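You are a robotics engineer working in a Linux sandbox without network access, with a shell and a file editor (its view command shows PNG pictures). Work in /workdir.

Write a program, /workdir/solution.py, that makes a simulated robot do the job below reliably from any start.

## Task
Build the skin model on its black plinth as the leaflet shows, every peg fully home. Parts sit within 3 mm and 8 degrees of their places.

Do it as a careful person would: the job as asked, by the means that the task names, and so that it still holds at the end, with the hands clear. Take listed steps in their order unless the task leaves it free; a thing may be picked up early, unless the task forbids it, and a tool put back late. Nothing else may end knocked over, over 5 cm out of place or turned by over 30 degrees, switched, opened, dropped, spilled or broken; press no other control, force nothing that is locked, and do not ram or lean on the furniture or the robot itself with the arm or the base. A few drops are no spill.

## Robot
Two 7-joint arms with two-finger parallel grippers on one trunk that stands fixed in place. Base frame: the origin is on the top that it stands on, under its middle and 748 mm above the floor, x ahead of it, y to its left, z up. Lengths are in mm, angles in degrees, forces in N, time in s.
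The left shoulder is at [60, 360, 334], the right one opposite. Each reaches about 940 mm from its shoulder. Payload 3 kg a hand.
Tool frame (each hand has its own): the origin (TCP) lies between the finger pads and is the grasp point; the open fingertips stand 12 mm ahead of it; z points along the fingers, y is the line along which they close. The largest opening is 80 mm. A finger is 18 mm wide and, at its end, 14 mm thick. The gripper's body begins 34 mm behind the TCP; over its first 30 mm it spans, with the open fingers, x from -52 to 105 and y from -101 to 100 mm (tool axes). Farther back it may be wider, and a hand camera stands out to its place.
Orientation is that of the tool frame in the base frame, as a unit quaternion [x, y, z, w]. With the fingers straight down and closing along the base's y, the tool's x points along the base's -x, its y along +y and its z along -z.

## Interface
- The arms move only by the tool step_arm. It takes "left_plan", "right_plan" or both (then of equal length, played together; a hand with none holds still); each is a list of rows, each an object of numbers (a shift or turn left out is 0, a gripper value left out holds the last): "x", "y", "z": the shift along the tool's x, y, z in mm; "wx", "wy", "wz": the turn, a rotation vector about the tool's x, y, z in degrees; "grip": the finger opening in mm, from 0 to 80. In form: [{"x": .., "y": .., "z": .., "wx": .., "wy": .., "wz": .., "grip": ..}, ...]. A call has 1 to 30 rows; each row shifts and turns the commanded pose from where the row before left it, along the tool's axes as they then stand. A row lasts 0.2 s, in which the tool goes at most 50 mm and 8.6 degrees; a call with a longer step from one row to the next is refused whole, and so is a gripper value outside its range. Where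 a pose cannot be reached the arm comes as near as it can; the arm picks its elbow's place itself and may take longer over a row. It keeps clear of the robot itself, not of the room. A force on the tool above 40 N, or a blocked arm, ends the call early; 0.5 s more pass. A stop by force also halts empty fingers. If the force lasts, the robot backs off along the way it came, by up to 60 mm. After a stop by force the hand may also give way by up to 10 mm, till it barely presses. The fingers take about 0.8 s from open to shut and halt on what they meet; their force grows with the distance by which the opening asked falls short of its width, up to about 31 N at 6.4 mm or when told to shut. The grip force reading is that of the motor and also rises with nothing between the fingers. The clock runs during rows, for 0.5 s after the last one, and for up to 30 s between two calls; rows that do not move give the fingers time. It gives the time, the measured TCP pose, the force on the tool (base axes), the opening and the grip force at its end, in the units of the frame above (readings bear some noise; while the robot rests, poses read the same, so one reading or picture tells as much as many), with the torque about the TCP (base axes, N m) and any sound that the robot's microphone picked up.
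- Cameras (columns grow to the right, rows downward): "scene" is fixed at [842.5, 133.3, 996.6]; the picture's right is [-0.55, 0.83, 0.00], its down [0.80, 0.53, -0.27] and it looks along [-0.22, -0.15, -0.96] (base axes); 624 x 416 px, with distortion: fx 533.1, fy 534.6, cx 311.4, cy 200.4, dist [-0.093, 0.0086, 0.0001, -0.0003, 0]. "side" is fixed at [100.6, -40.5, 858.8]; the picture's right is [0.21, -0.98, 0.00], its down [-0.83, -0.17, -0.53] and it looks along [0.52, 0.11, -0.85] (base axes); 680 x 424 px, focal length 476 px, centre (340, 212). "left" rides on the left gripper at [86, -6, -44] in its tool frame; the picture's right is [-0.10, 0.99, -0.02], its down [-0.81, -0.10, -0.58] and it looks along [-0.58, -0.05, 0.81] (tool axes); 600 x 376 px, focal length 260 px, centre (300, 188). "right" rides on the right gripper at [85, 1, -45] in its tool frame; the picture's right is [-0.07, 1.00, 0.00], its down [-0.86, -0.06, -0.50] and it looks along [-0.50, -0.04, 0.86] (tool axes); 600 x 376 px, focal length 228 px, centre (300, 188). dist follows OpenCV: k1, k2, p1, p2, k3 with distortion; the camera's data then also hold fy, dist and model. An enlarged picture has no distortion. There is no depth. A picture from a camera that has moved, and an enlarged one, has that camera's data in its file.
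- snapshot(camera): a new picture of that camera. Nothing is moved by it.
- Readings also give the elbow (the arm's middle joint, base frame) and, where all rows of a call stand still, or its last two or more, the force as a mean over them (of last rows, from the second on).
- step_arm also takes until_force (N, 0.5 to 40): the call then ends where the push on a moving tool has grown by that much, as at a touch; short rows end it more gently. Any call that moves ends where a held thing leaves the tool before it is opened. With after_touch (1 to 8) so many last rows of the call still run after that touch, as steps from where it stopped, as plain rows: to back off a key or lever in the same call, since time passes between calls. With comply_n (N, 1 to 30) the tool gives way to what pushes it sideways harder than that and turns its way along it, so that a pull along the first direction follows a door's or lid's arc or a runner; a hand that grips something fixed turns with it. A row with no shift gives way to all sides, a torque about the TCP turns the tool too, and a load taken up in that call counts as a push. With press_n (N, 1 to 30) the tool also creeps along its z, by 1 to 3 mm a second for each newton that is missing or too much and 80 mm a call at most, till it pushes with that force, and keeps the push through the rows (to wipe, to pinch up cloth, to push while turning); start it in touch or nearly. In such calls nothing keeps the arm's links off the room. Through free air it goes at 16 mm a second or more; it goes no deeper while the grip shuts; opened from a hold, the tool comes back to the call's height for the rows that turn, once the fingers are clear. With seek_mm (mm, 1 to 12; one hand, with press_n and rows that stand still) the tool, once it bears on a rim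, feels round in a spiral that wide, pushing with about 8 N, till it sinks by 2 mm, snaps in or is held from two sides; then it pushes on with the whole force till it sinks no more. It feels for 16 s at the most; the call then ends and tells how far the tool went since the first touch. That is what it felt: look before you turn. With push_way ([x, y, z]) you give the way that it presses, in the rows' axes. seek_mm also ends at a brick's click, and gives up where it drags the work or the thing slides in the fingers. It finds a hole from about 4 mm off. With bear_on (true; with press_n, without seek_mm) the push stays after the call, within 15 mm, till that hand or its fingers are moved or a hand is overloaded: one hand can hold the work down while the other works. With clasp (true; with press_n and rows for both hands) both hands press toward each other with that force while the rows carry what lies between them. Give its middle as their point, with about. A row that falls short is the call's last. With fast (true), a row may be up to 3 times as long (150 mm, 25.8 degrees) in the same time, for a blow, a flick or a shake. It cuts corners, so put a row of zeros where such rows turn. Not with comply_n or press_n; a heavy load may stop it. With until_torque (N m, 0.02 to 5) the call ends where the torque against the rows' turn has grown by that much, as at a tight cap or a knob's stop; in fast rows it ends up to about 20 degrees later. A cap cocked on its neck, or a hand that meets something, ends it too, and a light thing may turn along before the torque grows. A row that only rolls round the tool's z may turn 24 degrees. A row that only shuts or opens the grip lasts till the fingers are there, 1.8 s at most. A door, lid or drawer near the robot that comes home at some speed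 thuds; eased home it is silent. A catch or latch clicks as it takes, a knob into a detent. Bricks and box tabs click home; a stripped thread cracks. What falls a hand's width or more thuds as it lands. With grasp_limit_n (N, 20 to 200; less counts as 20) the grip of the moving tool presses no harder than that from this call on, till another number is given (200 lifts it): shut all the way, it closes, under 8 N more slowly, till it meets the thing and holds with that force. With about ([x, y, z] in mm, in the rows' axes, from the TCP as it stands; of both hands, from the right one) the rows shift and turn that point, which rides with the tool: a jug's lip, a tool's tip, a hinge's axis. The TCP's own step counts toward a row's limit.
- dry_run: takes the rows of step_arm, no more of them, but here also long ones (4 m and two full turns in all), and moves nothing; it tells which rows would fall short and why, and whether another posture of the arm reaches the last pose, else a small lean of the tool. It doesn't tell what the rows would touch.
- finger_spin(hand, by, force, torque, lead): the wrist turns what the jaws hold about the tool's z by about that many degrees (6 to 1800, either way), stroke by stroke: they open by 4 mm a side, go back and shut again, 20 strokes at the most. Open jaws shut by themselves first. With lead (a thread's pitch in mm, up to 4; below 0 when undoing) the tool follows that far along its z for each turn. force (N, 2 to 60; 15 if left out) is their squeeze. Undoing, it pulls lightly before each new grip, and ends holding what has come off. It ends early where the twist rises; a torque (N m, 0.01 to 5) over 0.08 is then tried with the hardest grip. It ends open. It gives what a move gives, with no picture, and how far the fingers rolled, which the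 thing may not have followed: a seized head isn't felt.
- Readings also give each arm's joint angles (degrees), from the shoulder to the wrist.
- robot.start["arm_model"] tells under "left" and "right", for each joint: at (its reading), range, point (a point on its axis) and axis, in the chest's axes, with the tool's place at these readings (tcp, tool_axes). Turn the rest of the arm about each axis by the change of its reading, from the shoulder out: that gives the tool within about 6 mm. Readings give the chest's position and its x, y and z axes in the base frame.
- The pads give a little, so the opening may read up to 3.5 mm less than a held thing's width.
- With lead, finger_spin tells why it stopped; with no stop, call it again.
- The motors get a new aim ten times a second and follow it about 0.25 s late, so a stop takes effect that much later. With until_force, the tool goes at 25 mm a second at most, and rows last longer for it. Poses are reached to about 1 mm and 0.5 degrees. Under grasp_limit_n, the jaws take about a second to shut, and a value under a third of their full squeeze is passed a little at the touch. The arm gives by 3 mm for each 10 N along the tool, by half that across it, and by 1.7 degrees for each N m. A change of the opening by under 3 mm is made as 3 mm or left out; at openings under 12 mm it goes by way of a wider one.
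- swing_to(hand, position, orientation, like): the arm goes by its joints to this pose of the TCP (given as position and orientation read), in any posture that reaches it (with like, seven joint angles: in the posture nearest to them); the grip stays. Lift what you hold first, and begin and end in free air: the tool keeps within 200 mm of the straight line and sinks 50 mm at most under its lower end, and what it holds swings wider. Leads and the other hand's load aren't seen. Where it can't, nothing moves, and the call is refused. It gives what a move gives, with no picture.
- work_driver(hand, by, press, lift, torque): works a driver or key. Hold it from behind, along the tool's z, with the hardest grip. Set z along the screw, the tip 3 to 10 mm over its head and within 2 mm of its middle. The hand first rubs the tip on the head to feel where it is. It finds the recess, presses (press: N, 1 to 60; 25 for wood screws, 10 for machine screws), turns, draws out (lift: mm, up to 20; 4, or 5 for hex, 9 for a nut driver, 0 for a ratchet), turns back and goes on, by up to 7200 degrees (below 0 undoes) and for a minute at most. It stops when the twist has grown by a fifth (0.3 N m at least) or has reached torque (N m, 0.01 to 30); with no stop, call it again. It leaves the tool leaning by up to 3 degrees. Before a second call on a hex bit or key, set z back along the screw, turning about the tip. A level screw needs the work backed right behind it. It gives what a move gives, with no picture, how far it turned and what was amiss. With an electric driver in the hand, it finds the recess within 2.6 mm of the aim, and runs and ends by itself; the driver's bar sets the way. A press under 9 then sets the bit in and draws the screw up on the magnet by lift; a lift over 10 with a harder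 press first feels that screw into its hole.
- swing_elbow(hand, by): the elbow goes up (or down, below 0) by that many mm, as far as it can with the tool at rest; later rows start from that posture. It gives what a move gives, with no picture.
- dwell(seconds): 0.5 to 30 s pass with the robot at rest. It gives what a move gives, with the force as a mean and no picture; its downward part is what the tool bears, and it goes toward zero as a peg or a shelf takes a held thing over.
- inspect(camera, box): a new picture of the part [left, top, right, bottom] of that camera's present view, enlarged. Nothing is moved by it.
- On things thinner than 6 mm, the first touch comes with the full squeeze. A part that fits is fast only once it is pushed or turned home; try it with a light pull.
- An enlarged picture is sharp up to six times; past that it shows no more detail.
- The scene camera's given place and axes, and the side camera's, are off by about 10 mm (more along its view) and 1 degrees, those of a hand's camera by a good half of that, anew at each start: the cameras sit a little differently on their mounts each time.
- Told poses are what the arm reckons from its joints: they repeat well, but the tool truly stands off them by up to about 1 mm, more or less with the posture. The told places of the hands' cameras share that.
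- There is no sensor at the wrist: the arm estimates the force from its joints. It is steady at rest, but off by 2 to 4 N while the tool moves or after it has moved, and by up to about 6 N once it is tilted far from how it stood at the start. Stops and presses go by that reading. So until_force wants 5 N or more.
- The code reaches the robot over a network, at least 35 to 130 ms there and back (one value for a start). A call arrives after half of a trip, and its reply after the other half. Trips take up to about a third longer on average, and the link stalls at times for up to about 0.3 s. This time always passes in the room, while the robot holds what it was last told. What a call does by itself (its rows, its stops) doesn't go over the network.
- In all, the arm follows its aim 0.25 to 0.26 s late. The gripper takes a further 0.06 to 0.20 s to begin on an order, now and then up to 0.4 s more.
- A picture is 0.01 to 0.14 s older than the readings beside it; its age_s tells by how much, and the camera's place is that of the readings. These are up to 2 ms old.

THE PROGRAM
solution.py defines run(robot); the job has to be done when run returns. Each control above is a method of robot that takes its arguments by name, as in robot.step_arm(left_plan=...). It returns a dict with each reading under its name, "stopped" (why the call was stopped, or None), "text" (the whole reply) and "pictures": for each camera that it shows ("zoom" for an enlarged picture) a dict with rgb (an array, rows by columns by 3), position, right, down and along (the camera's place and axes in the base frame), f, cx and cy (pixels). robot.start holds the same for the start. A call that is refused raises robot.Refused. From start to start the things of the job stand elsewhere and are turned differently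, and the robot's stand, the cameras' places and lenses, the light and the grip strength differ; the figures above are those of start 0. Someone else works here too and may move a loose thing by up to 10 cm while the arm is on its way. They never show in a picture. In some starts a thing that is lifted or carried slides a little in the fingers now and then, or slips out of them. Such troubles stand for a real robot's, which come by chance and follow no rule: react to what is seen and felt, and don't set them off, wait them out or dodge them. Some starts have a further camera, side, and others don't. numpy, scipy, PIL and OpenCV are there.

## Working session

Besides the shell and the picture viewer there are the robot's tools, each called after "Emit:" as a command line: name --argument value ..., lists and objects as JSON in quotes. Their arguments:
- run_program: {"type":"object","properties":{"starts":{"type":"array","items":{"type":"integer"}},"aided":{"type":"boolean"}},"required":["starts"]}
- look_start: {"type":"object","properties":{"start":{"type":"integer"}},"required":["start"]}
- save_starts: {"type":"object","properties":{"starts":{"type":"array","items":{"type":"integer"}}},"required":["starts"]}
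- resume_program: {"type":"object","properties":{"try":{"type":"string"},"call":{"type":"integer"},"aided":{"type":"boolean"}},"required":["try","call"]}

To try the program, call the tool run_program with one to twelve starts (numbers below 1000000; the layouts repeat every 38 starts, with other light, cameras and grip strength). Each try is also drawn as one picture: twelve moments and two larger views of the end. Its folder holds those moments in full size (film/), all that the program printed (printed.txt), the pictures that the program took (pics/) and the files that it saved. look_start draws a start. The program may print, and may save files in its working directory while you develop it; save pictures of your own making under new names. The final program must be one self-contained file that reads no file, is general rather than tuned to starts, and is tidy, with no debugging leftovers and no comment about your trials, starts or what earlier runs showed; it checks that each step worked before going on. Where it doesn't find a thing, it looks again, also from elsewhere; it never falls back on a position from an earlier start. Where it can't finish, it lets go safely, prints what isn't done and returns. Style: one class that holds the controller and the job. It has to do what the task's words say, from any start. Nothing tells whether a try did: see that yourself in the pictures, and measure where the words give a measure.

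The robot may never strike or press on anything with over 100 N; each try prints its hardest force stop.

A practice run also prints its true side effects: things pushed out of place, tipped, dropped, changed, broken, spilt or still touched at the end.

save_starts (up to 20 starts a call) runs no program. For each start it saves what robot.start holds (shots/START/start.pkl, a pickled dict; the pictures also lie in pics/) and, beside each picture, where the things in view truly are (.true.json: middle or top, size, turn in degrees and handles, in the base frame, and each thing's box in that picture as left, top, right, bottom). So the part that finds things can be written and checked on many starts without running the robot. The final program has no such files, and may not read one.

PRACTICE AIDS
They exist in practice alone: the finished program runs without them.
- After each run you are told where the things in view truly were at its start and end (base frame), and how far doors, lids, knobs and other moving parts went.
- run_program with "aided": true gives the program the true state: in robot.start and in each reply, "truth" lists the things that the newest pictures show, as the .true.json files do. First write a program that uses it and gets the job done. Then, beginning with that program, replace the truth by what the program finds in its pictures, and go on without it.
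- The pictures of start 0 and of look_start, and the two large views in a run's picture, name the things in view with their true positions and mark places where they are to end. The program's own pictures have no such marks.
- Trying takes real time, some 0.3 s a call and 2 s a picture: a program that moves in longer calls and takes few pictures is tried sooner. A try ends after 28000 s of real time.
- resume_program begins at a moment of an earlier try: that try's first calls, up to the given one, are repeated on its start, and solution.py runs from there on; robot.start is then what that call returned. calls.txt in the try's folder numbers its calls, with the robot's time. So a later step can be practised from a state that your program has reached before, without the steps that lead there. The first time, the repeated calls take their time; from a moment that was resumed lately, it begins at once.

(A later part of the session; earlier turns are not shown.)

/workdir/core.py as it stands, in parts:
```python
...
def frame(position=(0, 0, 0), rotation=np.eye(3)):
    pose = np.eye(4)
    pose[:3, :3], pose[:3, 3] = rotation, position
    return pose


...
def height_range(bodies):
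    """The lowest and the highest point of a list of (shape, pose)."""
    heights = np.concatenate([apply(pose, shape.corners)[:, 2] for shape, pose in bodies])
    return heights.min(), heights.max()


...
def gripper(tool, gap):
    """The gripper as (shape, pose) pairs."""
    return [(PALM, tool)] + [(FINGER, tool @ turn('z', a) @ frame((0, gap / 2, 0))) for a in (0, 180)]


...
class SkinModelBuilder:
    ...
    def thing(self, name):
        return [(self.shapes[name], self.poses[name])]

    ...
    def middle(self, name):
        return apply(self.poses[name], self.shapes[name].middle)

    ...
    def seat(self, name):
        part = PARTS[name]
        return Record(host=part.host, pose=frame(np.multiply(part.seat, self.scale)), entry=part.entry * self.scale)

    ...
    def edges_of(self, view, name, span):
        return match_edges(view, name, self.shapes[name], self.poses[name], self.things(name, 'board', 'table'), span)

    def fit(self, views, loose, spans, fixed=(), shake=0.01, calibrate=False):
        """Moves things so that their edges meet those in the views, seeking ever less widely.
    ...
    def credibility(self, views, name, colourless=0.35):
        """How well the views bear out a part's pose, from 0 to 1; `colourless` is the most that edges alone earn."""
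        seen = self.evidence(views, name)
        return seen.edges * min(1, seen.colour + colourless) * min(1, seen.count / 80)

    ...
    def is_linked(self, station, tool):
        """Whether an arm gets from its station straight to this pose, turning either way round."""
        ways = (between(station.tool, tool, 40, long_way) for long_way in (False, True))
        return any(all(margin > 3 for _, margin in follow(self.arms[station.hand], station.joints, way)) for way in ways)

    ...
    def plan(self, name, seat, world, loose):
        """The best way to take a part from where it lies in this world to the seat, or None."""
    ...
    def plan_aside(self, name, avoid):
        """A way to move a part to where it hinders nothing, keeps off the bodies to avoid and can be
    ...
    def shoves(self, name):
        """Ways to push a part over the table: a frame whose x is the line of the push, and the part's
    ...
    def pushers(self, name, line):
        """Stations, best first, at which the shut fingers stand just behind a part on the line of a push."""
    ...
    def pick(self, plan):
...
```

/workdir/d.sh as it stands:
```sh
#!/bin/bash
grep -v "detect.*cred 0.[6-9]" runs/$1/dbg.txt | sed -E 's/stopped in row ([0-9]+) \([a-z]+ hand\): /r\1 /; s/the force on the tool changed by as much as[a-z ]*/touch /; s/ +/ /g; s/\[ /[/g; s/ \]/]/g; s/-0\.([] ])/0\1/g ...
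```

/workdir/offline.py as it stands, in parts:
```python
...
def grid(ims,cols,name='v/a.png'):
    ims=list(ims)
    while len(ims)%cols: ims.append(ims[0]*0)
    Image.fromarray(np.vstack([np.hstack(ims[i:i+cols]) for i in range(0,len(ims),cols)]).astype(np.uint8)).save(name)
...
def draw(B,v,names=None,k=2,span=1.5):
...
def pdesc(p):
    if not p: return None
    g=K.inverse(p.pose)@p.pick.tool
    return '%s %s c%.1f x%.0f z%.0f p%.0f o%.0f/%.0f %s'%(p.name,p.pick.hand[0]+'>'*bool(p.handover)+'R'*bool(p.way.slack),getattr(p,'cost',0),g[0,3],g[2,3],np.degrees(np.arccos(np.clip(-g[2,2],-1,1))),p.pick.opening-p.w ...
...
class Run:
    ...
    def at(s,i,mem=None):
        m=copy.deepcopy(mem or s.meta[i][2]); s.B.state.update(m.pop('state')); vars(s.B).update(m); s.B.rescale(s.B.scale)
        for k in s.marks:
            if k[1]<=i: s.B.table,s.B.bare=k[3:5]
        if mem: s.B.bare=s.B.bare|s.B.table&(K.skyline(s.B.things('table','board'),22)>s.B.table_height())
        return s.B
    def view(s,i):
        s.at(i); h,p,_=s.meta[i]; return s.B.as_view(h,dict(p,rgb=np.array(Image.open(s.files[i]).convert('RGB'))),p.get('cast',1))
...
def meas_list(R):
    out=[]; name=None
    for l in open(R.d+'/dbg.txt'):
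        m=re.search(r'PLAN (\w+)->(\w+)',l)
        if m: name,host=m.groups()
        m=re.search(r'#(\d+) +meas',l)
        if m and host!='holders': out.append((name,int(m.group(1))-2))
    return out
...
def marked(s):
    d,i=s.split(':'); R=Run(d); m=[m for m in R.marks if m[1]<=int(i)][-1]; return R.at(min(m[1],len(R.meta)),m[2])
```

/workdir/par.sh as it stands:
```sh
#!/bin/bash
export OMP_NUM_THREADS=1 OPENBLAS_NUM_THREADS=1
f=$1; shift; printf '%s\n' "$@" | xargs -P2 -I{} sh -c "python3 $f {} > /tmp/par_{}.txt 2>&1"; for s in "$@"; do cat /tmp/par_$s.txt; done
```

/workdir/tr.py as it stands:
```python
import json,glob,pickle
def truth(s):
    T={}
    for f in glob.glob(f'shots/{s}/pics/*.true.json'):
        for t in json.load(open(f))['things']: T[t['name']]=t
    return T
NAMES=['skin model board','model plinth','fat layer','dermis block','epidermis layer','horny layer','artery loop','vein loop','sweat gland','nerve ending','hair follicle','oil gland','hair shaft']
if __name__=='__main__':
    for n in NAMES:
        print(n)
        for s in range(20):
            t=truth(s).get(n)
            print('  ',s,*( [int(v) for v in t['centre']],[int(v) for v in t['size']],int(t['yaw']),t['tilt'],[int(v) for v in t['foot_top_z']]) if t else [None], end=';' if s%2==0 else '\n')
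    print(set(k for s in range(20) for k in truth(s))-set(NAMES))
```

Emit:
run_program --starts '[76,62,63,64,60,48,44,53]'

```text
start 76: the program ran to its end; ended at 1329 s after 803 calls; force stops 0; side effects: none; picture: runs/021_start76/film.png
truly, at the start (base frame, mm): fat layer middle [555.0, -249.0, 16.0], turned 163.0 degrees; dermis block middle [516.0, -116.0, 31.0], turned -16.0 degrees; epidermis layer middle [372.0, 201.0, 8.0], turned 82.0 degrees; horny layer middle [461.0, 59.0, 7.0], turned -77.0 degrees; artery loop middle [610.0, 291.0, 33.0], turned 23.0 degrees; vein loop middle [667.0, 359.0, 33.0], turned -149.0 degrees; sweat gland middle [649.0, -1.0, 39.0], turned -53.0 degrees; nerve ending middle [663.0, 293.0, 27.0], turned 84.0 degrees; hair follicle middle [484.0, 338.0, 36.0], turned -25.0 degrees; oil gland middle [570.0, 414.0, -2.0], turned -119.0 degrees; hair shaft middle [445.0, 261.0, 45.0], turned 86.0 degrees; model plinth middle [554.0, 63.0, 11.0], turned 86.0 degrees; skin model board middle [517.0, 66.0, 12.0], turned 86.0 degrees; red lead middle [502.0, 582.0, -5.0]; blue lead middle [390.0, 566.0, -5.0]
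truly, at the end (base frame, mm): fat layer middle [555.0, 63.0, 33.0], turned 86.0 degrees; dermis block middle [541.0, 64.0, 75.0], turned 86.0 degrees; epidermis layer middle [541.0, 63.0, 111.0], turned 86.0 degrees; horny layer middle [539.0, 25.0, 123.0], turned 86.0 degrees; artery loop middle [561.0, -28.0, 65.0], turned -94.0 degrees; vein loop middle [565.0, 19.0, 65.0], turned 86.0 degrees; sweat gland middle [572.0, 114.0, 71.0], turned -40.0 degrees; nerve ending middle [575.0, 155.0, 59.0], turned 66.0 degrees; hair follicle middle [569.0, 70.0, 68.0], turned -24.0 degrees; oil gland middle [568.0, 69.0, 84.0], turned 173.0 degrees; hair shaft middle [569.0, 69.0, 122.0], turned 97.0 degrees; yellow plug middle [408.0, -539.0, -2.0], turned -137.0 degrees; yellow plug middle [362.0, -529.0, -2.0], turned -149.0 degrees; blue lead middle [390.0, 566.0, -5.0]; black plug middle [297.0, -510.0, -2.0], turned -15.0 degrees; red lead middle [502.0, 582.0, -5.0]
The skin model is built.

start 62: the program ran to its end; ended at 758 s after 587 calls; force stops 0; side effects: none; picture: runs/021_start62/film.png
truly, at the start (base frame, mm): fat layer middle [471.0, -224.0, 24.0], turned 9.0 degrees; dermis block middle [462.0, -148.0, 39.0], turned 2.0 degrees; epidermis layer middle [340.0, -7.0, 19.0], turned 100.0 degrees; horny layer middle [395.0, 69.0, 15.0], turned -71.0 degrees; artery loop middle [405.0, 212.0, 41.0], turned 129.0 degrees; vein loop middle [353.0, 413.0, 33.0], turned 83.0 degrees; sweat gland middle [515.0, 274.0, 47.0], turned 145.0 degrees; nerve ending middle [517.0, 205.0, 35.0], turned 50.0 degrees; hair follicle middle [559.0, 290.0, 44.0], turned 119.0 degrees; oil gland middle [549.0, 342.0, 14.0], turned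 120.0 degrees; hair shaft middle [355.0, 227.0, 53.0], turned -104.0 degrees; red lead middle [319.0, 556.0, 3.0]; model plinth middle [486.0, 46.0, 20.0], turned 93.0 degrees; red plug middle [334.0, 662.0, 7.0], turned -67.0 degrees; skin model board middle [449.0, 44.0, 21.0], turned 93.0 degrees; blue lead middle [260.0, 612.0, 4.0]
truly, at the end (base frame, mm): fat layer middle [486.0, 46.0, 41.0], turned 93.0 degrees; dermis block middle [472.0, 46.0, 82.0], turned 93.0 degrees; epidermis layer middle [472.0, 46.0, 118.0], turned 93.0 degrees; horny layer middle [473.0, 9.0, 130.0], turned 93.0 degrees; artery loop middle [504.0, -42.0, 72.0], turned 93.0 degrees; vein loop middle [501.0, 5.0, 72.0], turned 93.0 degrees; sweat gland middle [497.0, 99.0, 79.0], turned 111.0 degrees; nerve ending middle [494.0, 139.0, 67.0], turned 43.0 degrees; hair follicle middle [499.0, 54.0, 76.0], turned 75.0 degrees; oil gland middle [499.0, 54.0, 91.0], turned 54.0 degrees; hair shaft middle [499.0, 54.0, 129.0], turned -118.0 degrees; yellow plug middle [393.0, -611.0, 7.0], turned -171.0 degrees; yellow lead middle [434.0, -491.0, 3.0]; black lead middle [328.0, -519.0, 4.0]; yellow plug middle [469.0, -594.0, 7.0], turned 174.0 degrees; red lead middle [319.0, 556.0, 3.0]
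The skin model is built.

start 63: the program ran to its end; ended at 2124 s after 1284 calls; force stops 0; side effects: none; picture: runs/021_start63/film.png
truly, at the start (base frame, mm): fat layer middle [564.0, -354.0, 25.0], turned 30.0 degrees; dermis block middle [530.0, -250.0, 41.0], turned 7.0 degrees; epidermis layer middle [419.0, -43.0, 19.0], turned -100.0 degrees; horny layer middle [391.0, 113.0, 13.0], turned 92.0 degrees; artery loop middle [586.0, 171.0, 43.0], turned -150.0 degrees; vein loop middle [466.0, 344.0, 5.0], turned -137.0 degrees; sweat gland middle [688.0, 118.0, 49.0], turned 69.0 degrees; nerve ending middle [683.0, 63.0, 37.0], turned -136.0 degrees; hair follicle middle [544.0, 315.0, 38.0], turned 26.0 degrees; oil gland middle [721.0, 336.0, 7.0], turned 80.0 degrees; hair shaft middle [453.0, 172.0, 55.0], turned 126.0 degrees; red lead middle [486.0, 457.0, 3.0]; model plinth middle [583.0, -34.0, 20.0], turned 86.0 degrees; skin model board middle [543.0, -31.0, 21.0], turned 86.0 degrees; blue lead middle [420.0, 529.0, 3.0]; red plug middle [497.0, 566.0, 7.0], turned -155.0 degrees
truly, at the end (base frame, mm): fat layer middle [583.0, -34.0, 43.0], turned 86.0 degrees; dermis block middle [530.0, -250.0, 41.0], turned 7.0 degrees; epidermis layer middle [463.0, -111.0, 19.0], turned -102.0 degrees; horny layer middle [636.0, 385.0, 8.0], turned 92.0 degrees; artery loop middle [586.0, 171.0, 43.0], turned -150.0 degrees; vein loop middle [464.0, 343.0, 5.0], turned -136.0 degrees; sweat gland middle [688.0, 118.0, 49.0], turned 69.0 degrees; nerve ending middle [683.0, 63.0, 37.0], turned -136.0 degrees; hair follicle middle [544.0, 315.0, 38.0], turned 26.0 degrees; oil gland middle [721.0, 336.0, 7.0],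 turned 80.0 degrees; hair shaft middle [453.0, 172.0, 55.0], turned 126.0 degrees; blue lead middle [420.0, 529.0, 3.0]; red plug middle [458.0, 559.0, 7.0], turned -68.0 degrees; black plug middle [338.0, -580.0, 7.0], turned -105.0 degrees; yellow lead middle [459.0, -543.0, 3.0]; yellow plug middle [378.0, -624.0, 7.0], turned 164.0 degrees
Looking again, as there is no way to carry the vein loop.
Looking again, as there is no way to carry the vein loop.
Looking again, as there is no way to carry the vein loop.
Looking again, as there is no way to carry the vein loop.
Looking again, as there is no way to carry the vein loop.
Looking again, as there is no way to carry the vein loop.
Looking again, as there is no way to carry the vein loop.
Looking again, as there is no way to carry the vein loop.
Looking again, as there is no way to carry the vein loop.
Looking again, as there is no way to carry the vein loop.
Looking again, as there is no way to carry the vein loop.
Looking again, as there is no way to carry the vein loop.
Looking again, as there is no way to carry the vein loop.
Looking again, as there is no way to carry the vein loop.
Looking again, as there is no way to carry the vein loop.
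Looking again, as there is no way to carry the vein loop.
Looking again, as there is no way to carry the vein loop.
Looking again, as there is no way to carry the vein loop.
Looking again, as there is no way to carry the vein loop.
Looking again, as there is no way to carry the vein loop.
Not fitted: vein loop, artery loop, nerve ending, sweat gland, hair follicle, oil gland, hair shaft, dermis block, epidermis layer, horny layer

start 64: the program ran to its end; ended at 1077 s after 685 calls; force stops 0; side effects: none; picture: runs/021_start64/film.png
truly, at the start (base frame, mm): fat layer middle [495.0, -338.0, 16.0], turned -35.0 degrees; dermis block middle [513.0, -240.0, 32.0], turned -18.0 degrees; epidermis layer middle [362.0, 13.0, 9.0], turned -107.0 degrees; horny layer middle [441.0, -29.0, 7.0], turned 119.0 degrees; artery loop middle [538.0, 185.0, 33.0], turned -18.0 degrees; vein loop middle [650.0, 257.0, 33.0], turned 13.0 degrees; sweat gland middle [487.0, 132.0, 40.0], turned 131.0 degrees; nerve ending middle [659.0, 51.0, 27.0], turned 165.0 degrees; hair follicle middle [502.0, 344.0, 29.0], turned -90.0 degrees; oil gland middle [457.0, 238.0, 5.0], turned -172.0 degrees; hair shaft middle [435.0, 182.0, 46.0], turned 87.0 degrees; model plinth middle [555.0, -21.0, 11.0], turned 87.0 degrees; skin model board middle [515.0, -20.0, 12.0], turned 87.0 degrees; red lead middle [434.0, 502.0, -7.0]; red plug middle [460.0, 607.0, -3.0], turned -58.0 degrees; blue lead middle [345.0, 474.0, -7.0]
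truly, at the end (base frame, mm): fat layer middle [555.0, -21.0, 34.0], turned 87.0 degrees; dermis block middle [541.0, -21.0, 78.0], turned 87.0 degrees; epidermis layer middle [541.0, -21.0, 115.0], turned 87.0 degrees; horny layer middle [538.0, -61.0, 128.0], turned 87.0 degrees; artery loop middle [565.0, -116.0, 67.0], turned -93.0 degrees; vein loop middle [567.0, -67.0, 67.0], turned -93.0 degrees; sweat gland middle [572.0, 32.0, 74.0], turned 134.0 degrees; nerve ending middle [573.0, 75.0, 61.0], turned 174.0 degrees; hair follicle middle [570.0, -15.0, 71.0], turned -160.0 degrees; oil gland middle [570.0, -15.0, 86.0], turned 166.0 degrees; hair shaft middle [570.0, -15.0, 127.0], turned 81.0 degrees; blue plug middle [387.0, 558.0, -3.0], turned -11.0 degrees; yellow lead middle [394.0, -535.0, -7.0]; blue plug middle [356.0, 591.0, -3.0], turned -27.0 degrees; red plug middle [416.0, 608.0, -3.0], turned -43.0 degrees; red lead middle [434.0, 502.0, -7.0]
Looking again, as the horny layer slipped out of the fingers.
Looking again, as the horny layer slipped out of the fingers.
The skin model is built.

start 60: the program ran to its end; ended at 1022 s after 701 calls; force stops 0; side effects: none; picture: runs/021_start60/film.png
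truly, at the start (base frame, mm): fat layer middle [601.0, -267.0, 20.0], turned 142.0 degrees; dermis block middle [527.0, -152.0, 37.0], turned -19.0 degrees; epidermis layer middle [404.0, 45.0, 15.0], turned 93.0 degrees; horny layer middle [332.0, 119.0, 4.0], turned -83.0 degrees; artery loop middle [622.0, 170.0, 38.0], turned 29.0 degrees; vein loop middle [603.0, 401.0, 30.0], turned 147.0 degrees; sweat gland middle [650.0, 234.0, 37.0], turned 166.0 degrees; nerve ending middle [525.0, 240.0, 32.0], turned -73.0 degrees; hair follicle middle [329.0, 330.0, 34.0], turned 108.0 degrees; oil gland middle [525.0, 358.0, 11.0], turned -63.0 degrees; hair shaft middle [405.0, 238.0, 51.0], turned 95.0 degrees; model plinth middle [545.0, 57.0, 16.0], turned 95.0 degrees; skin model board middle [507.0, 54.0, 17.0], turned 95.0 degrees; red lead middle [360.0, 561.0, -1.0]; skin model leaflet middle [206.0, -48.0, 129.0], turned 95.0 degrees; red plug middle [373.0, 668.0, 3.0], turned -45.0 degrees
truly, at the end (base frame, mm): fat layer middle [545.0, 57.0, 38.0], turned 95.0 degrees; dermis block middle [531.0, 56.0, 81.0], turned 95.0 degrees; epidermis layer middle [531.0, 55.0, 117.0], turned 95.0 degrees; horny layer middle [535.0, 17.0, 129.0], turned 95.0 degrees; artery loop middle [566.0, -33.0, 71.0], turned 94.0 degrees; vein loop middle [562.0, 15.0, 71.0], turned 95.0 degrees; sweat gland middle [554.0, 111.0, 77.0], turned 138.0 degrees; nerve ending middle [550.0, 152.0, 65.0], turned -90.0 degrees; hair follicle middle [557.0, 66.0, 74.0], turned 9.0 degrees; oil gland middle [557.0, 66.0, 89.0], turned -123.0 degrees; hair shaft middle [558.0, 65.0, 128.0], turned 44.0 degrees; black plug middle [363.0, -560.0, 3.0], turned -55.0 degrees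; red lead middle [360.0, 561.0, -1.0]; yellow lead middle [420.0, -497.0, -1.0]; black plug middle [328.0, -566.0, 3.0], turned -15.0 degrees; yellow plug middle [444.0, -619.0, 3.0], turned -144.0 degrees
The skin model is built.

start 48: the program ran to its end; ended at 828 s after 576 calls; force stops 0; side effects: none; picture: runs/021_start48/film.png
truly, at the start (base frame, mm): fat layer middle [535.0, -222.0, 16.0], turned 32.0 degrees; dermis block middle [500.0, -119.0, 31.0], turned 8.0 degrees; epidermis layer middle [302.0, 245.0, 3.0], turned -86.0 degrees; horny layer middle [436.0, 134.0, 7.0], turned 106.0 degrees; artery loop middle [589.0, 222.0, 32.0], turned -81.0 degrees; vein loop middle [575.0, 381.0, 32.0], turned -66.0 degrees; sweat gland middle [650.0, 147.0, 31.0], turned -134.0 degrees; nerve ending middle [479.0, 313.0, 27.0], turned -151.0 degrees; hair follicle middle [430.0, 463.0, 28.0], turned -170.0 degrees; oil gland middle [336.0, 471.0, -1.0], turned -54.0 degrees; hair shaft middle [392.0, 256.0, 44.0], turned 97.0 degrees; model plinth middle [534.0, 87.0, 11.0], turned 97.0 degrees; skin model board middle [497.0, 83.0, 12.0], turned 97.0 degrees; red lead middle [331.0, 584.0, -5.0]; skin model leaflet middle [189.0, 64.0, 125.0], turned 97.0 degrees
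truly, at the end (base frame, mm): fat layer middle [534.0, 88.0, 33.0], turned 97.0 degrees; dermis block middle [521.0, 86.0, 73.0], turned 97.0 degrees; epidermis layer middle [521.0, 86.0, 109.0], turned 97.0 degrees; horny layer middle [526.0, 50.0, 120.0], turned 97.0 degrees; artery loop middle [558.0, 2.0, 64.0], turned -83.0 degrees; vein loop middle [552.0, 48.0, 64.0], turned -83.0 degrees; sweat gland middle [541.0, 140.0, 70.0], turned -141.0 degrees; nerve ending middle [537.0, 179.0, 58.0], turned -177.0 degrees; hair follicle middle [547.0, 96.0, 67.0], turned 121.0 degrees; oil gland middle [547.0, 97.0, 82.0], turned -110.0 degrees; hair shaft middle [547.0, 97.0, 119.0], turned 118.0 degrees; black plug middle [343.0, -549.0, -1.0], turned -13.0 degrees; black plug middle [460.0, -529.0, -1.0], turned 11.0 degrees; yellow plug middle [466.0, -603.0, -1.0], turned -159.0 degrees; red lead middle [331.0, 584.0, -5.0]; black lead middle [389.0, -439.0, -4.0]
The skin model is built.

start 44: the program ran to its end; ended at 931 s after 645 calls; force stops 0; side effects: none; picture: runs/021_start44/film.png
truly, at the start (base frame, mm): fat layer middle [504.0, -242.0, 19.0], turned -134.0 degrees; dermis block middle [505.0, -97.0, 35.0], turned 12.0 degrees; epidermis layer middle [345.0, 47.0, 11.0], turned -94.0 degrees; horny layer middle [449.0, 58.0, 10.0], turned -86.0 degrees; artery loop middle [607.0, 239.0, 36.0], turned -58.0 degrees; vein loop middle [557.0, 453.0, 8.0], turned -78.0 degrees; sweat gland middle [530.0, 319.0, 42.0], turned 67.0 degrees; nerve ending middle [535.0, 237.0, 30.0], turned -3.0 degrees; hair follicle middle [514.0, 377.0, 39.0], turned -71.0 degrees; oil gland middle [491.0, 477.0, 1.0], turned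 16.0 degrees; hair shaft middle [397.0, 256.0, 48.0], turned 109.0 degrees; model plinth middle [540.0, 80.0, 15.0], turned 96.0 degrees; skin model board middle [502.0, 76.0, 16.0], turned 96.0 degrees; red lead middle [344.0, 579.0, -3.0]; skin model leaflet middle [206.0, -23.0, 127.0], turned 97.0 degrees; red plug middle [354.0, 686.0, 1.0], turned -42.0 degrees
truly, at the end (base frame, mm): fat layer middle [540.0, 80.0, 36.0], turned 96.0 degrees; dermis block middle [527.0, 78.0, 78.0], turned 96.0 degrees; epidermis layer middle [527.0, 77.0, 114.0], turned 96.0 degrees; horny layer middle [531.0, 40.0, 126.0], turned 96.0 degrees; artery loop middle [563.0, -9.0, 68.0], turned -84.0 degrees; vein loop middle [558.0, 38.0, 68.0], turned -84.0 degrees; sweat gland middle [549.0, 133.0, 74.0], turned 51.0 degrees; nerve ending middle [544.0, 173.0, 63.0], turned -12.0 degrees; hair follicle middle [553.0, 88.0, 72.0], turned -118.0 degrees; oil gland middle [553.0, 88.0, 87.0], turned -5.0 degrees; hair shaft middle [553.0, 89.0, 125.0], turned 63.0 degrees; black plug middle [424.0, -597.0, 1.0], turned 11.0 degrees; yellow plug middle [457.0, -511.0, 1.0], turned -43.0 degrees; black lead middle [362.0, -492.0, -3.0]; red lead middle [344.0, 579.0, -3.0]; yellow plug middle [488.0, -537.0, 1.0], turned 163.0 degrees
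Looking again, as there is no way to carry the epidermis layer.
The skin model is built.

start 53: the program ran to its end; ended at 998 s after 679 calls; force stops 0; side effects: none; picture: runs/021_start53/film.png
truly, at the start (base frame, mm): fat layer middle [484.0, -335.0, 13.0], turned 10.0 degrees; dermis block middle [492.0, -227.0, 31.0], turned -1.0 degrees; epidermis layer middle [379.0, 36.0, 10.0], turned -104.0 degrees; horny layer middle [451.0, 19.0, 7.0], turned -96.0 degrees; artery loop middle [541.0, 205.0, 32.0], turned -59.0 degrees; vein loop middle [619.0, 237.0, 32.0], turned 84.0 degrees; sweat gland middle [679.0, 97.0, 31.0], turned 132.0 degrees; nerve ending middle [453.0, 148.0, 26.0], turned 137.0 degrees; hair follicle middle [520.0, 372.0, 28.0], turned 147.0 degrees; oil gland middle [370.0, 290.0, -2.0], turned 149.0 degrees; hair shaft middle [435.0, 188.0, 44.0], turned 36.0 degrees; model plinth middle [542.0, -4.0, 11.0], turned 86.0 degrees; skin model board middle [505.0, -2.0, 12.0], turned 86.0 degrees; red lead middle [436.0, 522.0, -5.0]; skin model leaflet middle [216.0, -2.0, 124.0], turned 79.0 degrees; blue lead middle [343.0, 506.0, -5.0]
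truly, at the end (base frame, mm): fat layer middle [542.0, -4.0, 32.0], turned 86.0 degrees; dermis block middle [528.0, -4.0, 73.0], turned 86.0 degrees; epidermis layer middle [529.0, -4.0, 108.0], turned 86.0 degrees; horny layer middle [526.0, -41.0, 120.0], turned 86.0 degrees; artery loop middle [549.0, -93.0, 63.0], turned -94.0 degrees; vein loop middle [552.0, -47.0, 63.0], turned 86.0 degrees; sweat gland middle [558.0, 45.0, 69.0], turned 128.0 degrees; nerve ending middle [561.0, 85.0, 58.0], turned 133.0 degrees; hair follicle middle [556.0, 2.0, 67.0], turned 119.0 degrees; oil gland middle [556.0, 3.0, 81.0], turned 88.0 degrees; hair shaft middle [555.0, 2.0, 119.0], turned 4.0 degrees; yellow lead middle [414.0, -533.0, -5.0]; red lead middle [436.0, 522.0, -5.0]; blue plug middle [389.0, 608.0, -2.0], turned -175.0 degrees; yellow plug middle [346.0, -613.0, -2.0], turned -28.0 degrees; blue lead middle [343.0, 506.0, -5.0]
Looking again, as the fat layer is no longer where it was.
Looking again, as the hair follicle slipped out of the fingers.
The skin model is built.
```

```bash
cd /workdir; ./d.sh 021_start63 | grep -E "PLAN|PUSH" | cut -c1-90; for d in 76 44 60; do ./d.sh 021_start$d | grep -E "PUSH|PLAN.*(table|holders|epid|horny)|SETBACK|blocked|refused" | uniq -c; echo; done; cat > a.py <<'EOF'
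from offline import *
R=Run('021_start63'); 
for l in open(R.d+'/dbg.txt'):
    if 'PLAN vein' in l: i=int(re.search(r'#(\d+)',l).group(1)); break
B=R.at(i); n='vein'; p=B.plan(n,B.seat(n),B.poses,[]); print(pdesc(p),p.way.cost,p.pick.cost,p.place.cost,p.pick.joints,p.place.joints,B.is_linked(p.pick,p.place.tool))
q=B.plan_aside(n,[]); print(pdesc(q),q.seat.host)
EOF
python3 a.py
```

```text
#16 PUSH horny left [393.7 17.3 20.6] [0 0 -1] [-6.8 202.9 0]
#33 PLAN horny->table l c1.2 x0 z14 p0 o44/44 [381.2 313.2 7.2]
#38 PLAN fat->plinth r c4.6 x-49 z21 p0 o73/73 [563.8 -353.8 24.9]
#50 PLAN vein->fat l c15.5 x-0 z52 p45 o43/43 [466 343.7 4.2]
#70 PLAN vein->fat l c17.3 x-0 z52 p45 o43/43 [467.1 344.4 4.3]
#90 PLAN vein->fat l c19.2 x-0 z52 p45 o43/43 [468.1 344.7 4.3]
#110 PLAN vein->fat l c21.0 x-0 z52 p45 o43/43 [468 344.7 4.3]
#130 PLAN vein->fat l c23.1 x-0 z52 p45 o43/43 [468.2 344.7 4.2]
#150 PLAN vein->fat l c25.3 x-0 z52 p45 o43/43 [468.1 345.4 4.1]
#170 PLAN vein->fat l c27.4 x-0 z52 p45 o43/43 [467.2 345.1 4.3]
#190 PLAN vein->fat l c29.4 x-0 z52 p45 o43/43 [467 344.9 4.2]
#210 PLAN vein->fat l c31.2 x-0 z52 p45 o43/43 [466.9 344.7 4.3]
#230 PLAN vein->fat l c33.3 x-0 z52 p45 o43/43 [466.8 344.6 4.3]
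#250 PLAN vein->fat l c35.4 x-0 z52 p45 o43/43 [466.6 344.4 4.3]
#270 PLAN vein->fat l c37.3 x-0 z52 p45 o43/43 [466.6 343.7 4.3]
#290 PLAN vein->fat l c39.6 x-0 z52 p45 o43/43 [466.7 343.1 4.3]
#310 PLAN vein->fat l c41.4 x-0 z53 p45 o43/43 [466.1 343.6 4.3]
#330 PLAN vein->fat l c43.5 x-0 z52 p45 o43/43 [465.8 343.4 4.3]
#350 PLAN vein->fat l c45.6 x-0 z52 p45 o43/43 [466 343.4 4.2]
#370 PLAN vein->fat l c47.8 x-0 z52 p45 o43/43 [465.7 342.7 4.2]
#390 PLAN vein->fat l c49.3 x-0 z53 p45 o43/43 [466.1 343.3 4.4]
#410 PLAN vein->fat l c51.5 x-0 z52 p45 o43/43 [465.2 342.6 4.4]
#430 PLAN vein->fat l c53.6 x-0 z52 p45 o43/43 [465.2 342.5 4.4]
      1 #16 PUSH epidermis left [372.6 68.9 23.4] [-.4 0 -.9] [-.8 163 0]
      1 #33 PUSH epidermis right [329.6 -41.4 23.5] [-.4 .1 -.9] [28.3 201 0]
      1 #50 PUSH epidermis left [389.9 161 23.1] [-.4 -.1 -.9] [-12.3 51.5 0]
      1 #67 PUSH epidermis left [351.5 204 28.7] [-.4 0 -.9] [11.6 162.6 0]
      1 #84 PLAN epidermis->table l>R c4.9 x-45 z7 p92 o32/43 [352.8 495.2 4.2]
      1 #91 PLAN horny->table l c1.1 x-0 z14 p0 o35/43 [461.2 58.2 7]
      1 #211 PLAN epidermis->dermis r c4.9 x-17 z18 p25 o43/43 [484.1 -438.9 1.4]
      5 #215 route refused
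      1 #223 PLAN horny->epidermis l c3.5 x-0 z17 p12 o43/43 [440.6 451.2 -.9]

      1 #16 PLAN epidermis->table l c8.6 x-10 z29 p12 o23/23 [344.9 46.8 10.4]
     10 #20 route refused
      1 #20 SETBACK there is no way to carry the epidermis layer
      1 #36 PLAN epidermis->table l c6.7 x-10 z29 p12 o23/23 [345.7 47.2 10.5]
      1 #41 PLAN horny->table r c1.3 x0 z17 p0 o43/43 [448.6 57.8 9.7]
      1 #154 PLAN epidermis->dermis l c4.9 x-34 z18 p0 o43/43 [412.8 419.1 5.9]
      1 #173 PLAN horny->epidermis r c3.1 x-0 z17 p25 o43/43 [605.1 -332.1 .9]

      1 #16 PUSH horny left [358.1 40.4 23] [-.4 -.1 -.9] [-41 157.8 0]
      1 #33 PUSH horny right [356.9 38.7 23.2] [-.4 -.1 -.9] [-40.8 157.8 0]
      1 #50 PUSH horny left [347.4 24.1 17.7] [-.4 0 -.9] [-18.8 161.9 0]
      1 #182 PLAN epidermis->dermis l c5.4 x-35 z15 p0 o43/43 [404.3 44.9 15.8]
      1 #201 PLAN horny->epidermis l c9.9 x-17 z17 p25 o35/43 [311.1 275.9 5]

vein l c15.5 x-0 z52 p45 o16/16  6.1 3.172806189345568 0.7728739898739239 [-15.26  23.51   4.04 150.23 116.46  44.21   7.73] [ 90.36  55.71 -47.55 116.58  13.56  -5.54  49.2 ] False
vein l c11.0 x-0 z52 p45 o16/16  holders
```

```bash
cd /workdir && ./d.sh 021_start60 | sed -n 2,22p; ./d.sh 021_start76 | sed -n 2,26p; cat > a.py <<'EOF'
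from offline import *
ims=[]
for d,n,I in (('021_start60','horny',(16,33,50)),('021_start76','epidermis',(16,33,50))):
    R=Run(d)
    for i in I:
        v=R.view(i); B=R.at(i); ims.append(cv2.resize(draw(B,v,[n],1),None,fx=.75,fy=.75))
grid(ims,3)
EOF
python3 a.py
```

```text
#16 surveyed; missing [] next 'fat'
#16 PUSH horny left [358.1 40.4 23] [-.4 -.1 -.9] [-41 157.8 0]
#17 survey
#33 surveyed; missing [] next 'fat'
#33 PUSH horny right [356.9 38.7 23.2] [-.4 -.1 -.9] [-40.8 157.8 0]
#34 survey
#50 surveyed; missing [] next 'fat'
#50 PUSH horny left [347.4 24.1 17.7] [-.4 0 -.9] [-18.8 161.9 0]
#51 survey
#67 still horny False .05
#67 surveyed; missing [] next 'fat'
#67 PLAN fat->plinth r c2.3 x-17 z20 p0 o72/72 [600.8 -267.8 21.5]
#68 close [-.5 .6 -.3 .3 -.1 0] .81
#70 close [-.2 -.4 .7 -.5 .2 .1] .90
#71 grasp 55.5 55.8 ev .86 204
#71 watch [770 187.6 155.1] gap 55.5
#73 meas [1.1 0 0 .5 0 0] seat [1.3 -.2 32 .2 -.1 .1] .98
#75 meas [0 -.1 -.1 -.1 0 0] seat [.1 -1 13.9 .1 0 .1] .98
#75 stop right r8 touch [546.5 37.9 42.4] [-2.1 -1.5 .3]
#77 meas [0 .7 -.3 .1 0 0] seat [.1 .4 .3 .1 .2 .2] .98
#79 meas [-.1 -.7 .4 0 -.1 -.1] seat [0 -.3 .7 0 .1 .1] .94
#16 surveyed; missing [] next 'fat'
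#16 PUSH epidermis left [372.6 68.9 23.4] [-.4 0 -.9] [-.8 163 0]
#17 survey
#33 still epidermis False .10
#33 surveyed; missing [] next 'fat'
#33 PUSH epidermis right [329.6 -41.4 23.5] [-.4 .1 -.9] [28.3 201 0]
#34 survey
#50 still epidermis False .07
#50 surveyed; missing [] next 'fat'
#50 PUSH epidermis left [389.9 161 23.1] [-.4 -.1 -.9] [-12.3 51.5 0]
#51 survey
#67 still epidermis False .23
#67 surveyed; missing [] next 'fat'
#67 PUSH epidermis left [351.5 204 28.7] [-.4 0 -.9] [11.6 162.6 0]
#68 survey
#84 still epidermis False .04
#84 surveyed; missing [] next 'fat'
#84 PLAN epidermis->table l>R c4.9 x-45 z7 p92 o32/43 [352.8 495.2 4.2]
#85 close [.6 .5 0 1.2 .2 .6] .84
#87 close [-1.2 -.3 .1 -.5 0 -.5] .89
#88 grasp 15.2 15.9 ev .84 105
#90 meas [0 -.2 0 1.4 -.4 .2] seat [-625.1 144.6 211.1 -78.1 54.7 -54.1] .96
#90 grasp 26.0 26.5 ev .96 235
#90 stop right r13 touch [496.4 -504.3 9.5] [-.7 -.2 2.8]
#91 close [.5 -.3 -1.2 -.3 -.2 0] .87
```

View /workdir/v/a.png

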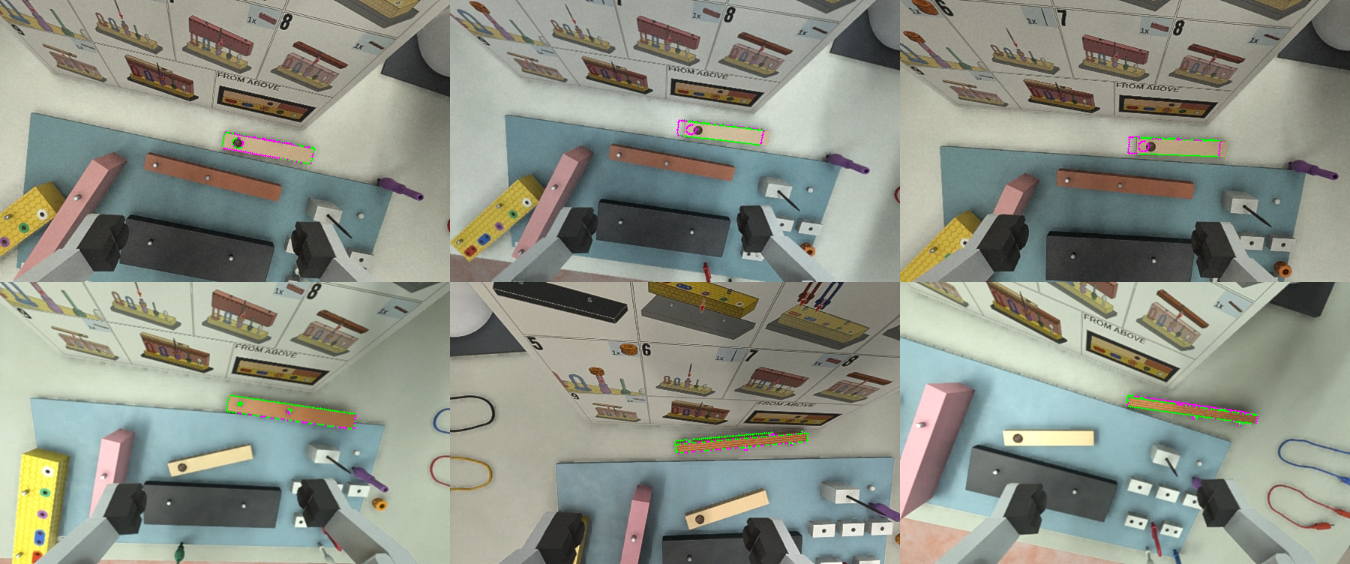

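```bash
cd /workdir && sed -n 38,56p runs/021_start76/calls.txt | cut -c1-170; grep "detect epid" runs/021_start76/dbg.txt; ls runs/021_start76/film; cat > a.py <<'EOF'
from t2 import *
for d,n in (('021_start76:16','epidermis'),('021_start60:16','horny'),('021_start63:16','horny')):
    B=marked(d); print(d,K.height_range(B.thing(n)),np.degrees(np.arcsin(B.poses[n][2,:2])))
    for line,m in B.shoves(n):
        P=B.pushers(n,line)
        if P: print(line[:2,0].round(2),(line[:3,3]-B.middle(n))[:2].round(),len(P),[(p.hand[0],round(float(p.cost),1),round(K.height_range(K.gripper(p.tool,0))[0]-K.height_range(B.thing(n))[0])) for p in P[:5]])
EOF
python3 a.py
```

```text
38 49.7 s swing_to
39 49.8 s snapshot
40 52.9 s swing_to
41 85.6 s swing_to
42 85.7 s snapshot
43 87.2 s step_arm
44 88.7 s step_arm
45 93.6 s step_arm
46 94.4 s step_arm
47 95.3 s step_arm
48 96.1 s step_arm
49 96.9 s step_arm
50 97.8 s step_arm
51 98.6 s step_arm
52 99.9 s step_arm
53 101.4 s step_arm
54 102.2 s step_arm
55 108.8 s step_arm
56 111.7 s step_arm
 139   52 #16    detect epidermis [371.9 200.2   7.7] up 0.97 cred 0.84
 782  167 #33    detect epidermis [342.8  89.1   5. ] up -0.03 cred 0.87
1002  281 #50    detect epidermis [359.6 287.4   4.6] up -0.02 cred 0.85
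1216  385 #67    detect epidermis [350.7 335.1   4.8] up -0.02 cred 0.86
1421  498 #84    detect epidermis [352.8 495.2   4.2] up -0.03 cred 0.87
00_0s.png
01_25s.png
02_94s.png
03_121s.png
04_212s.png
05_268s.png
06_440s.png
07_562s.png
08_771s.png
09_950s.png
10_1231s.png
11_1329s.png
021_start76:16 (np.float64(-8.587336095957845), np.float64(19.09772314693608)) [  1.   -13.89]
[0.13 0.99] [0. 0.] 73 [('l', 3.8, 2), ('r', 4.1, 2), ('l', 4.3, 7), ('r', 4.6, 7), ('l', 4.9, 13)]
[-0.01  1.  ] [0. 0.] 93 [('r', 4.6, 13), ('l', 4.9, 13), ('r', 5.1, 18), ('r', 5.1, 13), ('l', 5.5, 18)]
[0.27 0.96] [0. 0.] 29 [('l', 7.2, 13), ('r', 7.4, 13), ('l', 8.1, 24), ('l', 8.3, 13), ('l', 8.3, 7)]
[-0.99  0.13] [0. 0.] 58 [('r', 5.6, 13), ('l', 5.6, 13), ('l', 5.8, 18), ('r', 5.8, 18), ('r', 6.0, 13)]
[ 0.99 -0.13] [0. 0.] 32 [('l', 5.8, 18), ('l', 5.9, 13), ('l', 6.2, 18), ('l', 6.3, 7), ('r', 6.5, 18)]
[-0.13 -0.99] [0. 0.] 17 [('l', 5.2, 13), ('l', 5.8, 18), ('l', 7.3, 13), ('l', 7.8, 7), ('l', 8.1, 18)]
[-0.27 -0.96] [0. 0.] 29 [('l', 5.2, 13), ('l', 5.7, 18), ('l', 6.5, 13), ('l', 6.6, 18), ('l', 6.7, 18)]
[ 0.01 -1.  ] [0. 0.] 30 [('l', 5.9, 2), ('l', 6.1, 7), ('l', 6.5, 2), ('l', 7.0, 13), ('l', 7.2, 2)]
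[-0.99  0.13] [ 6. 45.] 26 [('l', 5.6, 13), ('r', 5.8, 13), ('l', 5.9, 18), ('l', 6.1, 13), ('r', 6.2, 18)]
[-0.99  0.13] [11. 79.] 17 [('l', 6.6, 18), ('l', 6.7, 18), ('r', 7.0, 18), ('l', 7.0, 18), ('r', 7.1, 18)]
[-0.99  0.13] [ 14. 101.] 20 [('l', 5.5, 13), ('l', 5.7, 13), ('l', 5.7, 18), ('l', 5.9, 13), ('l', 5.9, 18)]
[-0.99  0.13] [ -6. -45.] 120 [('r', 5.1, 13), ('l', 5.3, 13), ('r', 5.5, 18), ('l', 5.6, 18), ('r', 5.6, 13)]
[-0.99  0.13] [-11. -79.] 126 [('r', 4.1, 13), ('r', 4.5, 13), ('l', 4.8, 13), ('r', 4.8, 13), ('r', 4.8, 18)]
[-0.99  0.13] [ -14. -101.] 170 [('r', 4.0, 13), ('r', 4.5, 13), ('r', 4.5, 13), ('r', 4.7, 18), ('l', 4.7, 13)]
[ 0.99 -0.13] [ 6. 45.] 3 [('l', 12.0, 13), ('l', 13.8, 13), ('l', 15.1, 7)]
[ 0.99 -0.13] [11. 79.] 18 [('l', 8.3, 2), ('l', 8.4, 7), ('l', 8.5, 13), ('l', 8.9, 7), ('l', 9.0, 7)]
[ 0.99 -0.13] [ 14. 101.] 27 [('l', 6.1, 7), ('l', 6.1, 2), ('l', 6.4, 7), ('l', 6.5, 7), ('l', 6.5, 2)]
[ 0.99 -0.13] [ -6. -45.] 12 [('l', 7.0, 18), ('l', 7.4, 18), ('r', 7.6, 18), ('l', 7.7, 18), ('r', 7.9, 18)]
[ 0.99 -0.13] [-11. -79.] 12 [('l', 6.5, 18), ('r', 6.9, 18), ('l', 6.9, 18), ('l', 7.0, 18), ('l', 7.0, 18)]
[ 0.99 -0.13] [ -14. -101.] 20 [('l', 6.5, 18), ('l', 6.6, 24), ('l', 6.8, 18), ('r', 6.8, 18), ('l', 7.0, 24)]
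021_start60:16 (np.float64(-4.09217053879224), np.float64(12.530374685650926)) [ 0.03 -0.86]
[ 0.11 -0.99] [0. 0.] 19 [('l', 6.9, 13), ('l', 7.1, 13), ('r', 7.2, 13), ('r', 7.4, 13), ('l', 9.2, 13)]
[ 0.25 -0.97] [0. 0.] 16 [('l', 6.8, 13), ('r', 7.2, 13), ('l', 7.3, 13), ('r', 7.7, 13), ('l', 9.4, 13)]
[-0.02 -1.  ] [0. 0.] 26 [('l', 6.9, 13), ('r', 7.3, 13), ('l', 7.3, 13), ('r', 7.7, 13), ('l', 9.6, 8)]
[-0.11  0.99] [0. 0.] 64 [('l', 5.9, 8), ('r', 6.0, 8), ('l', 6.0, 5), ('r', 6.1, 5), ('l', 6.2, 11)]
[0.02 1.  ] [0. 0.] 38 [('l', 6.7, 8), ('r', 6.8, 8), ('l', 7.1, 11), ('r', 7.2, 11), ('l', 7.2, 5)]
[-0.25  0.97] [0. 0.] 62 [('l', 5.0, 11), ('r', 6.0, 11), ('l', 6.2, 13), ('l', 6.6, 13), ('r', 6.8, 13)]
[0.99 0.11] [  6. -53.] 18 [('l', 7.7, 13), ('r', 7.9, 13), ('l', 8.1, 13), ('l', 8.2, 13), ('r', 8.3, 13)]
[0.99 0.11] [  8. -69.] 2 [('l', 8.7, 11), ('r', 8.9, 11)]
[0.99 0.11] [-8. 69.] 10 [('r', 11.3, 8), ('l', 12.0, 8), ('r', 12.1, 5), ('l', 12.8, 5), ('r', 13.9, 8)]
[-0.99 -0.11] [  6. -53.] 126 [('l', 4.8, 11), ('r', 5.0, 11), ('l', 5.3, 11), ('l', 5.4, 11), ('r', 5.5, 11)]
[-0.99 -0.11] [  8. -69.] 20 [('l', 5.3, 11), ('r', 5.5, 11), ('l', 6.3, 11), ('r', 6.5, 11), ('l', 8.0, 11)]
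021_start63:16 (np.float64(-1.3376042441877947), np.float64(19.947431522154965)) [ -1.43 -12.07]
[-0.03  1.  ] [0. 0.] 136 [('l', 3.8, 10), ('r', 3.8, 10), ('l', 4.4, 14), ('r', 4.5, 14), ('l', 5.5, 10)]
[-0.17  0.99] [0. 0.] 6 [('l', 8.8, 10), ('r', 8.9, 10), ('l', 9.2, 14), ('r', 9.3, 14), ('l', 9.5, 18)]
[0.11 0.99] [0. 0.] 129 [('l', 3.4, 2), ('r', 3.7, 2), ('l', 3.9, 6), ('r', 4.1, 6), ('l', 4.4, 10)]
[-1.   -0.03] [0. 0.] 86 [('l', 5.0, 10), ('l', 5.0, 10), ('l', 5.3, 10), ('l', 5.3, 10), ('r', 5.3, 10)]
[1.   0.03] [0. 0.] 33 [('l', 4.7, 2), ('l', 5.1, 2), ('r', 5.1, 2), ('l', 5.2, 6), ('l', 5.3, 2)]
[ 0.03 -1.  ] [0. 0.] 100 [('l', 4.2, 2), ('r', 4.3, 2), ('l', 4.5, 6), ('r', 4.7, 6), ('l', 5.0, 10)]
[-0.11 -0.99] [0. 0.] 101 [('l', 4.1, 2), ('l', 4.3, 2), ('r', 4.6, 2), ('r', 4.7, 2), ('l', 4.7, 6)]
[ 0.17 -0.99] [0. 0.] 47 [('r', 4.8, 2), ('r', 5.0, 6), ('l', 5.3, 2), ('r', 5.3, 10), ('l', 5.4, 6)]
[-1.   -0.03] [-1. 32.] 39 [('l', 5.1, 10), ('l', 5.5, 14), ('r', 5.6, 10), ('l', 5.6, 10), ('l', 5.6, 10)]
[-1.   -0.03] [-2. 55.] 36 [('l', 7.6, 18), ('r', 8.1, 18), ('l', 8.1, 18), ('l', 8.1, 18), ('r', 8.5, 18)]
[-1.   -0.03] [-2. 71.] 37 [('l', 6.4, 10), ('r', 6.7, 10), ('l', 6.7, 10), ('l', 6.9, 14), ('r', 7.2, 10)]
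[-1.   -0.03] [  1. -32.] 9 [('r', 7.2, 10), ('r', 7.8, 14), ('l', 8.0, 18), ('r', 8.4, 18), ('l', 8.5, 10)]
[1.   0.03] [-1. 32.] 16 [('l', 5.8, 2), ('l', 6.3, 2), ('r', 6.3, 2), ('r', 6.7, 2), ('l', 6.9, 2)]
[1.   0.03] [-2. 55.] 2 [('r', 13.6, 18), ('l', 15.1, 18)]
[1.   0.03] [-2. 71.] 1 [('r', 14.8, 14)]
[1.   0.03] [  1. -32.] 54 [('l', 5.7, 2), ('l', 6.0, 18), ('r', 6.0, 2), ('r', 6.0, 18), ('l', 6.1, 6)]
[1.   0.03] [  2. -55.] 49 [('l', 6.2, 18), ('r', 6.3, 18), ('l', 6.4, 10), ('r', 6.6, 10), ('l', 6.7, 18)]
[1.   0.03] [  2. -71.] 58 [('l', 6.0, 10), ('r', 6.1, 10), ('l', 6.5, 10), ('l', 6.5, 14), ('l', 6.5, 10)]
```

```bash
cd /workdir && cat > a.py <<'EOF'
from offline import *
def ends(B,V,n):
    f,w=[[]],[[]]
    for v in V:
        m=B.edges_of(v,n,1.5)
        if m is not None: f.append(m.strength*np.exp(-(m.offset/np.hypot(.6,.7*m.pixel))**4)); w.append((m.across@B.poses[n][:3,0])**2)
    f,w=np.concatenate(f),np.concatenate(w); return (f@w+1.5)/(w.sum()+2)
S={}
for d in sorted(glob.glob('runs/02[01]_*'))[int(sys.argv[1])::2]:
    R=Run(d[5:]); n=None
    for l in open(d+'/dbg.txt'):
        m=re.search(r'PLAN (\w+)',l)
        if m: n=m.group(1)
        m=re.search(r'#(\d+) +close',l)
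        if m and n in K.LAYERS:
            i=int(m.group(1))-1; v=R.view(i); B=R.at(i); p=B.poses[n]; r=[]
            for s in (0,12,-30,70):
                B.poses[n]=p@K.frame((s,0,0)); B.fit([v],{n:((3,3,.7,1.5,1.5,3),K.frame(B.middle(n)))},(4,3,2,1)); r+=[ends(B,[v],n),B.credibility([v],n,.65)]
            S.setdefault(n,[]).append(r)
for n,r in S.items():
    r=np.array(r); print(n,len(r),'true',np.percentile(r[:,0],(0,5,50)),'shifted',np.percentile(r[:,2::2],(50,90,100)),'cred',np.percentile(r[:,1],(0,50)),np.median(r[:,3::2],0))
EOF
./par.sh a.py 0 1
```

```text
horny 50 true [0.65 0.7  0.89] shifted [0.21 0.36 0.57] cred [0.84 0.94] [0.67 0.63 0.53]
fat 18 true [0.73 0.81 0.96] shifted [0.35 0.43 0.53] cred [0.8  0.97] [0.53 0.57 0.42]
dermis 22 true [0.73 0.77 0.87] shifted [0.16 0.36 0.69] cred [0.87 0.93] [0.67 0.61 0.51]
epidermis 40 true [0.56 0.63 0.83] shifted [0.16 0.39 0.58] cred [0.4  0.91] [0.69 0.62 0.54]
horny 37 true [0.69 0.75 0.9 ] shifted [0.25 0.39 0.62] cred [0.7  0.92] [0.7  0.63 0.53]
fat 16 true [0.87 0.88 0.94] shifted [0.34 0.45 0.48] cred [0.89 0.96] [0.52 0.56 0.43]
dermis 14 true [0.54 0.55 0.9 ] shifted [0.11 0.49 0.74] cred [0.84 0.95] [0.69 0.58 0.62]
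epidermis 21 true [0.52 0.74 0.86] shifted [0.22 0.5  0.69] cred [0.84 0.91] [0.7  0.7  0.55]
```

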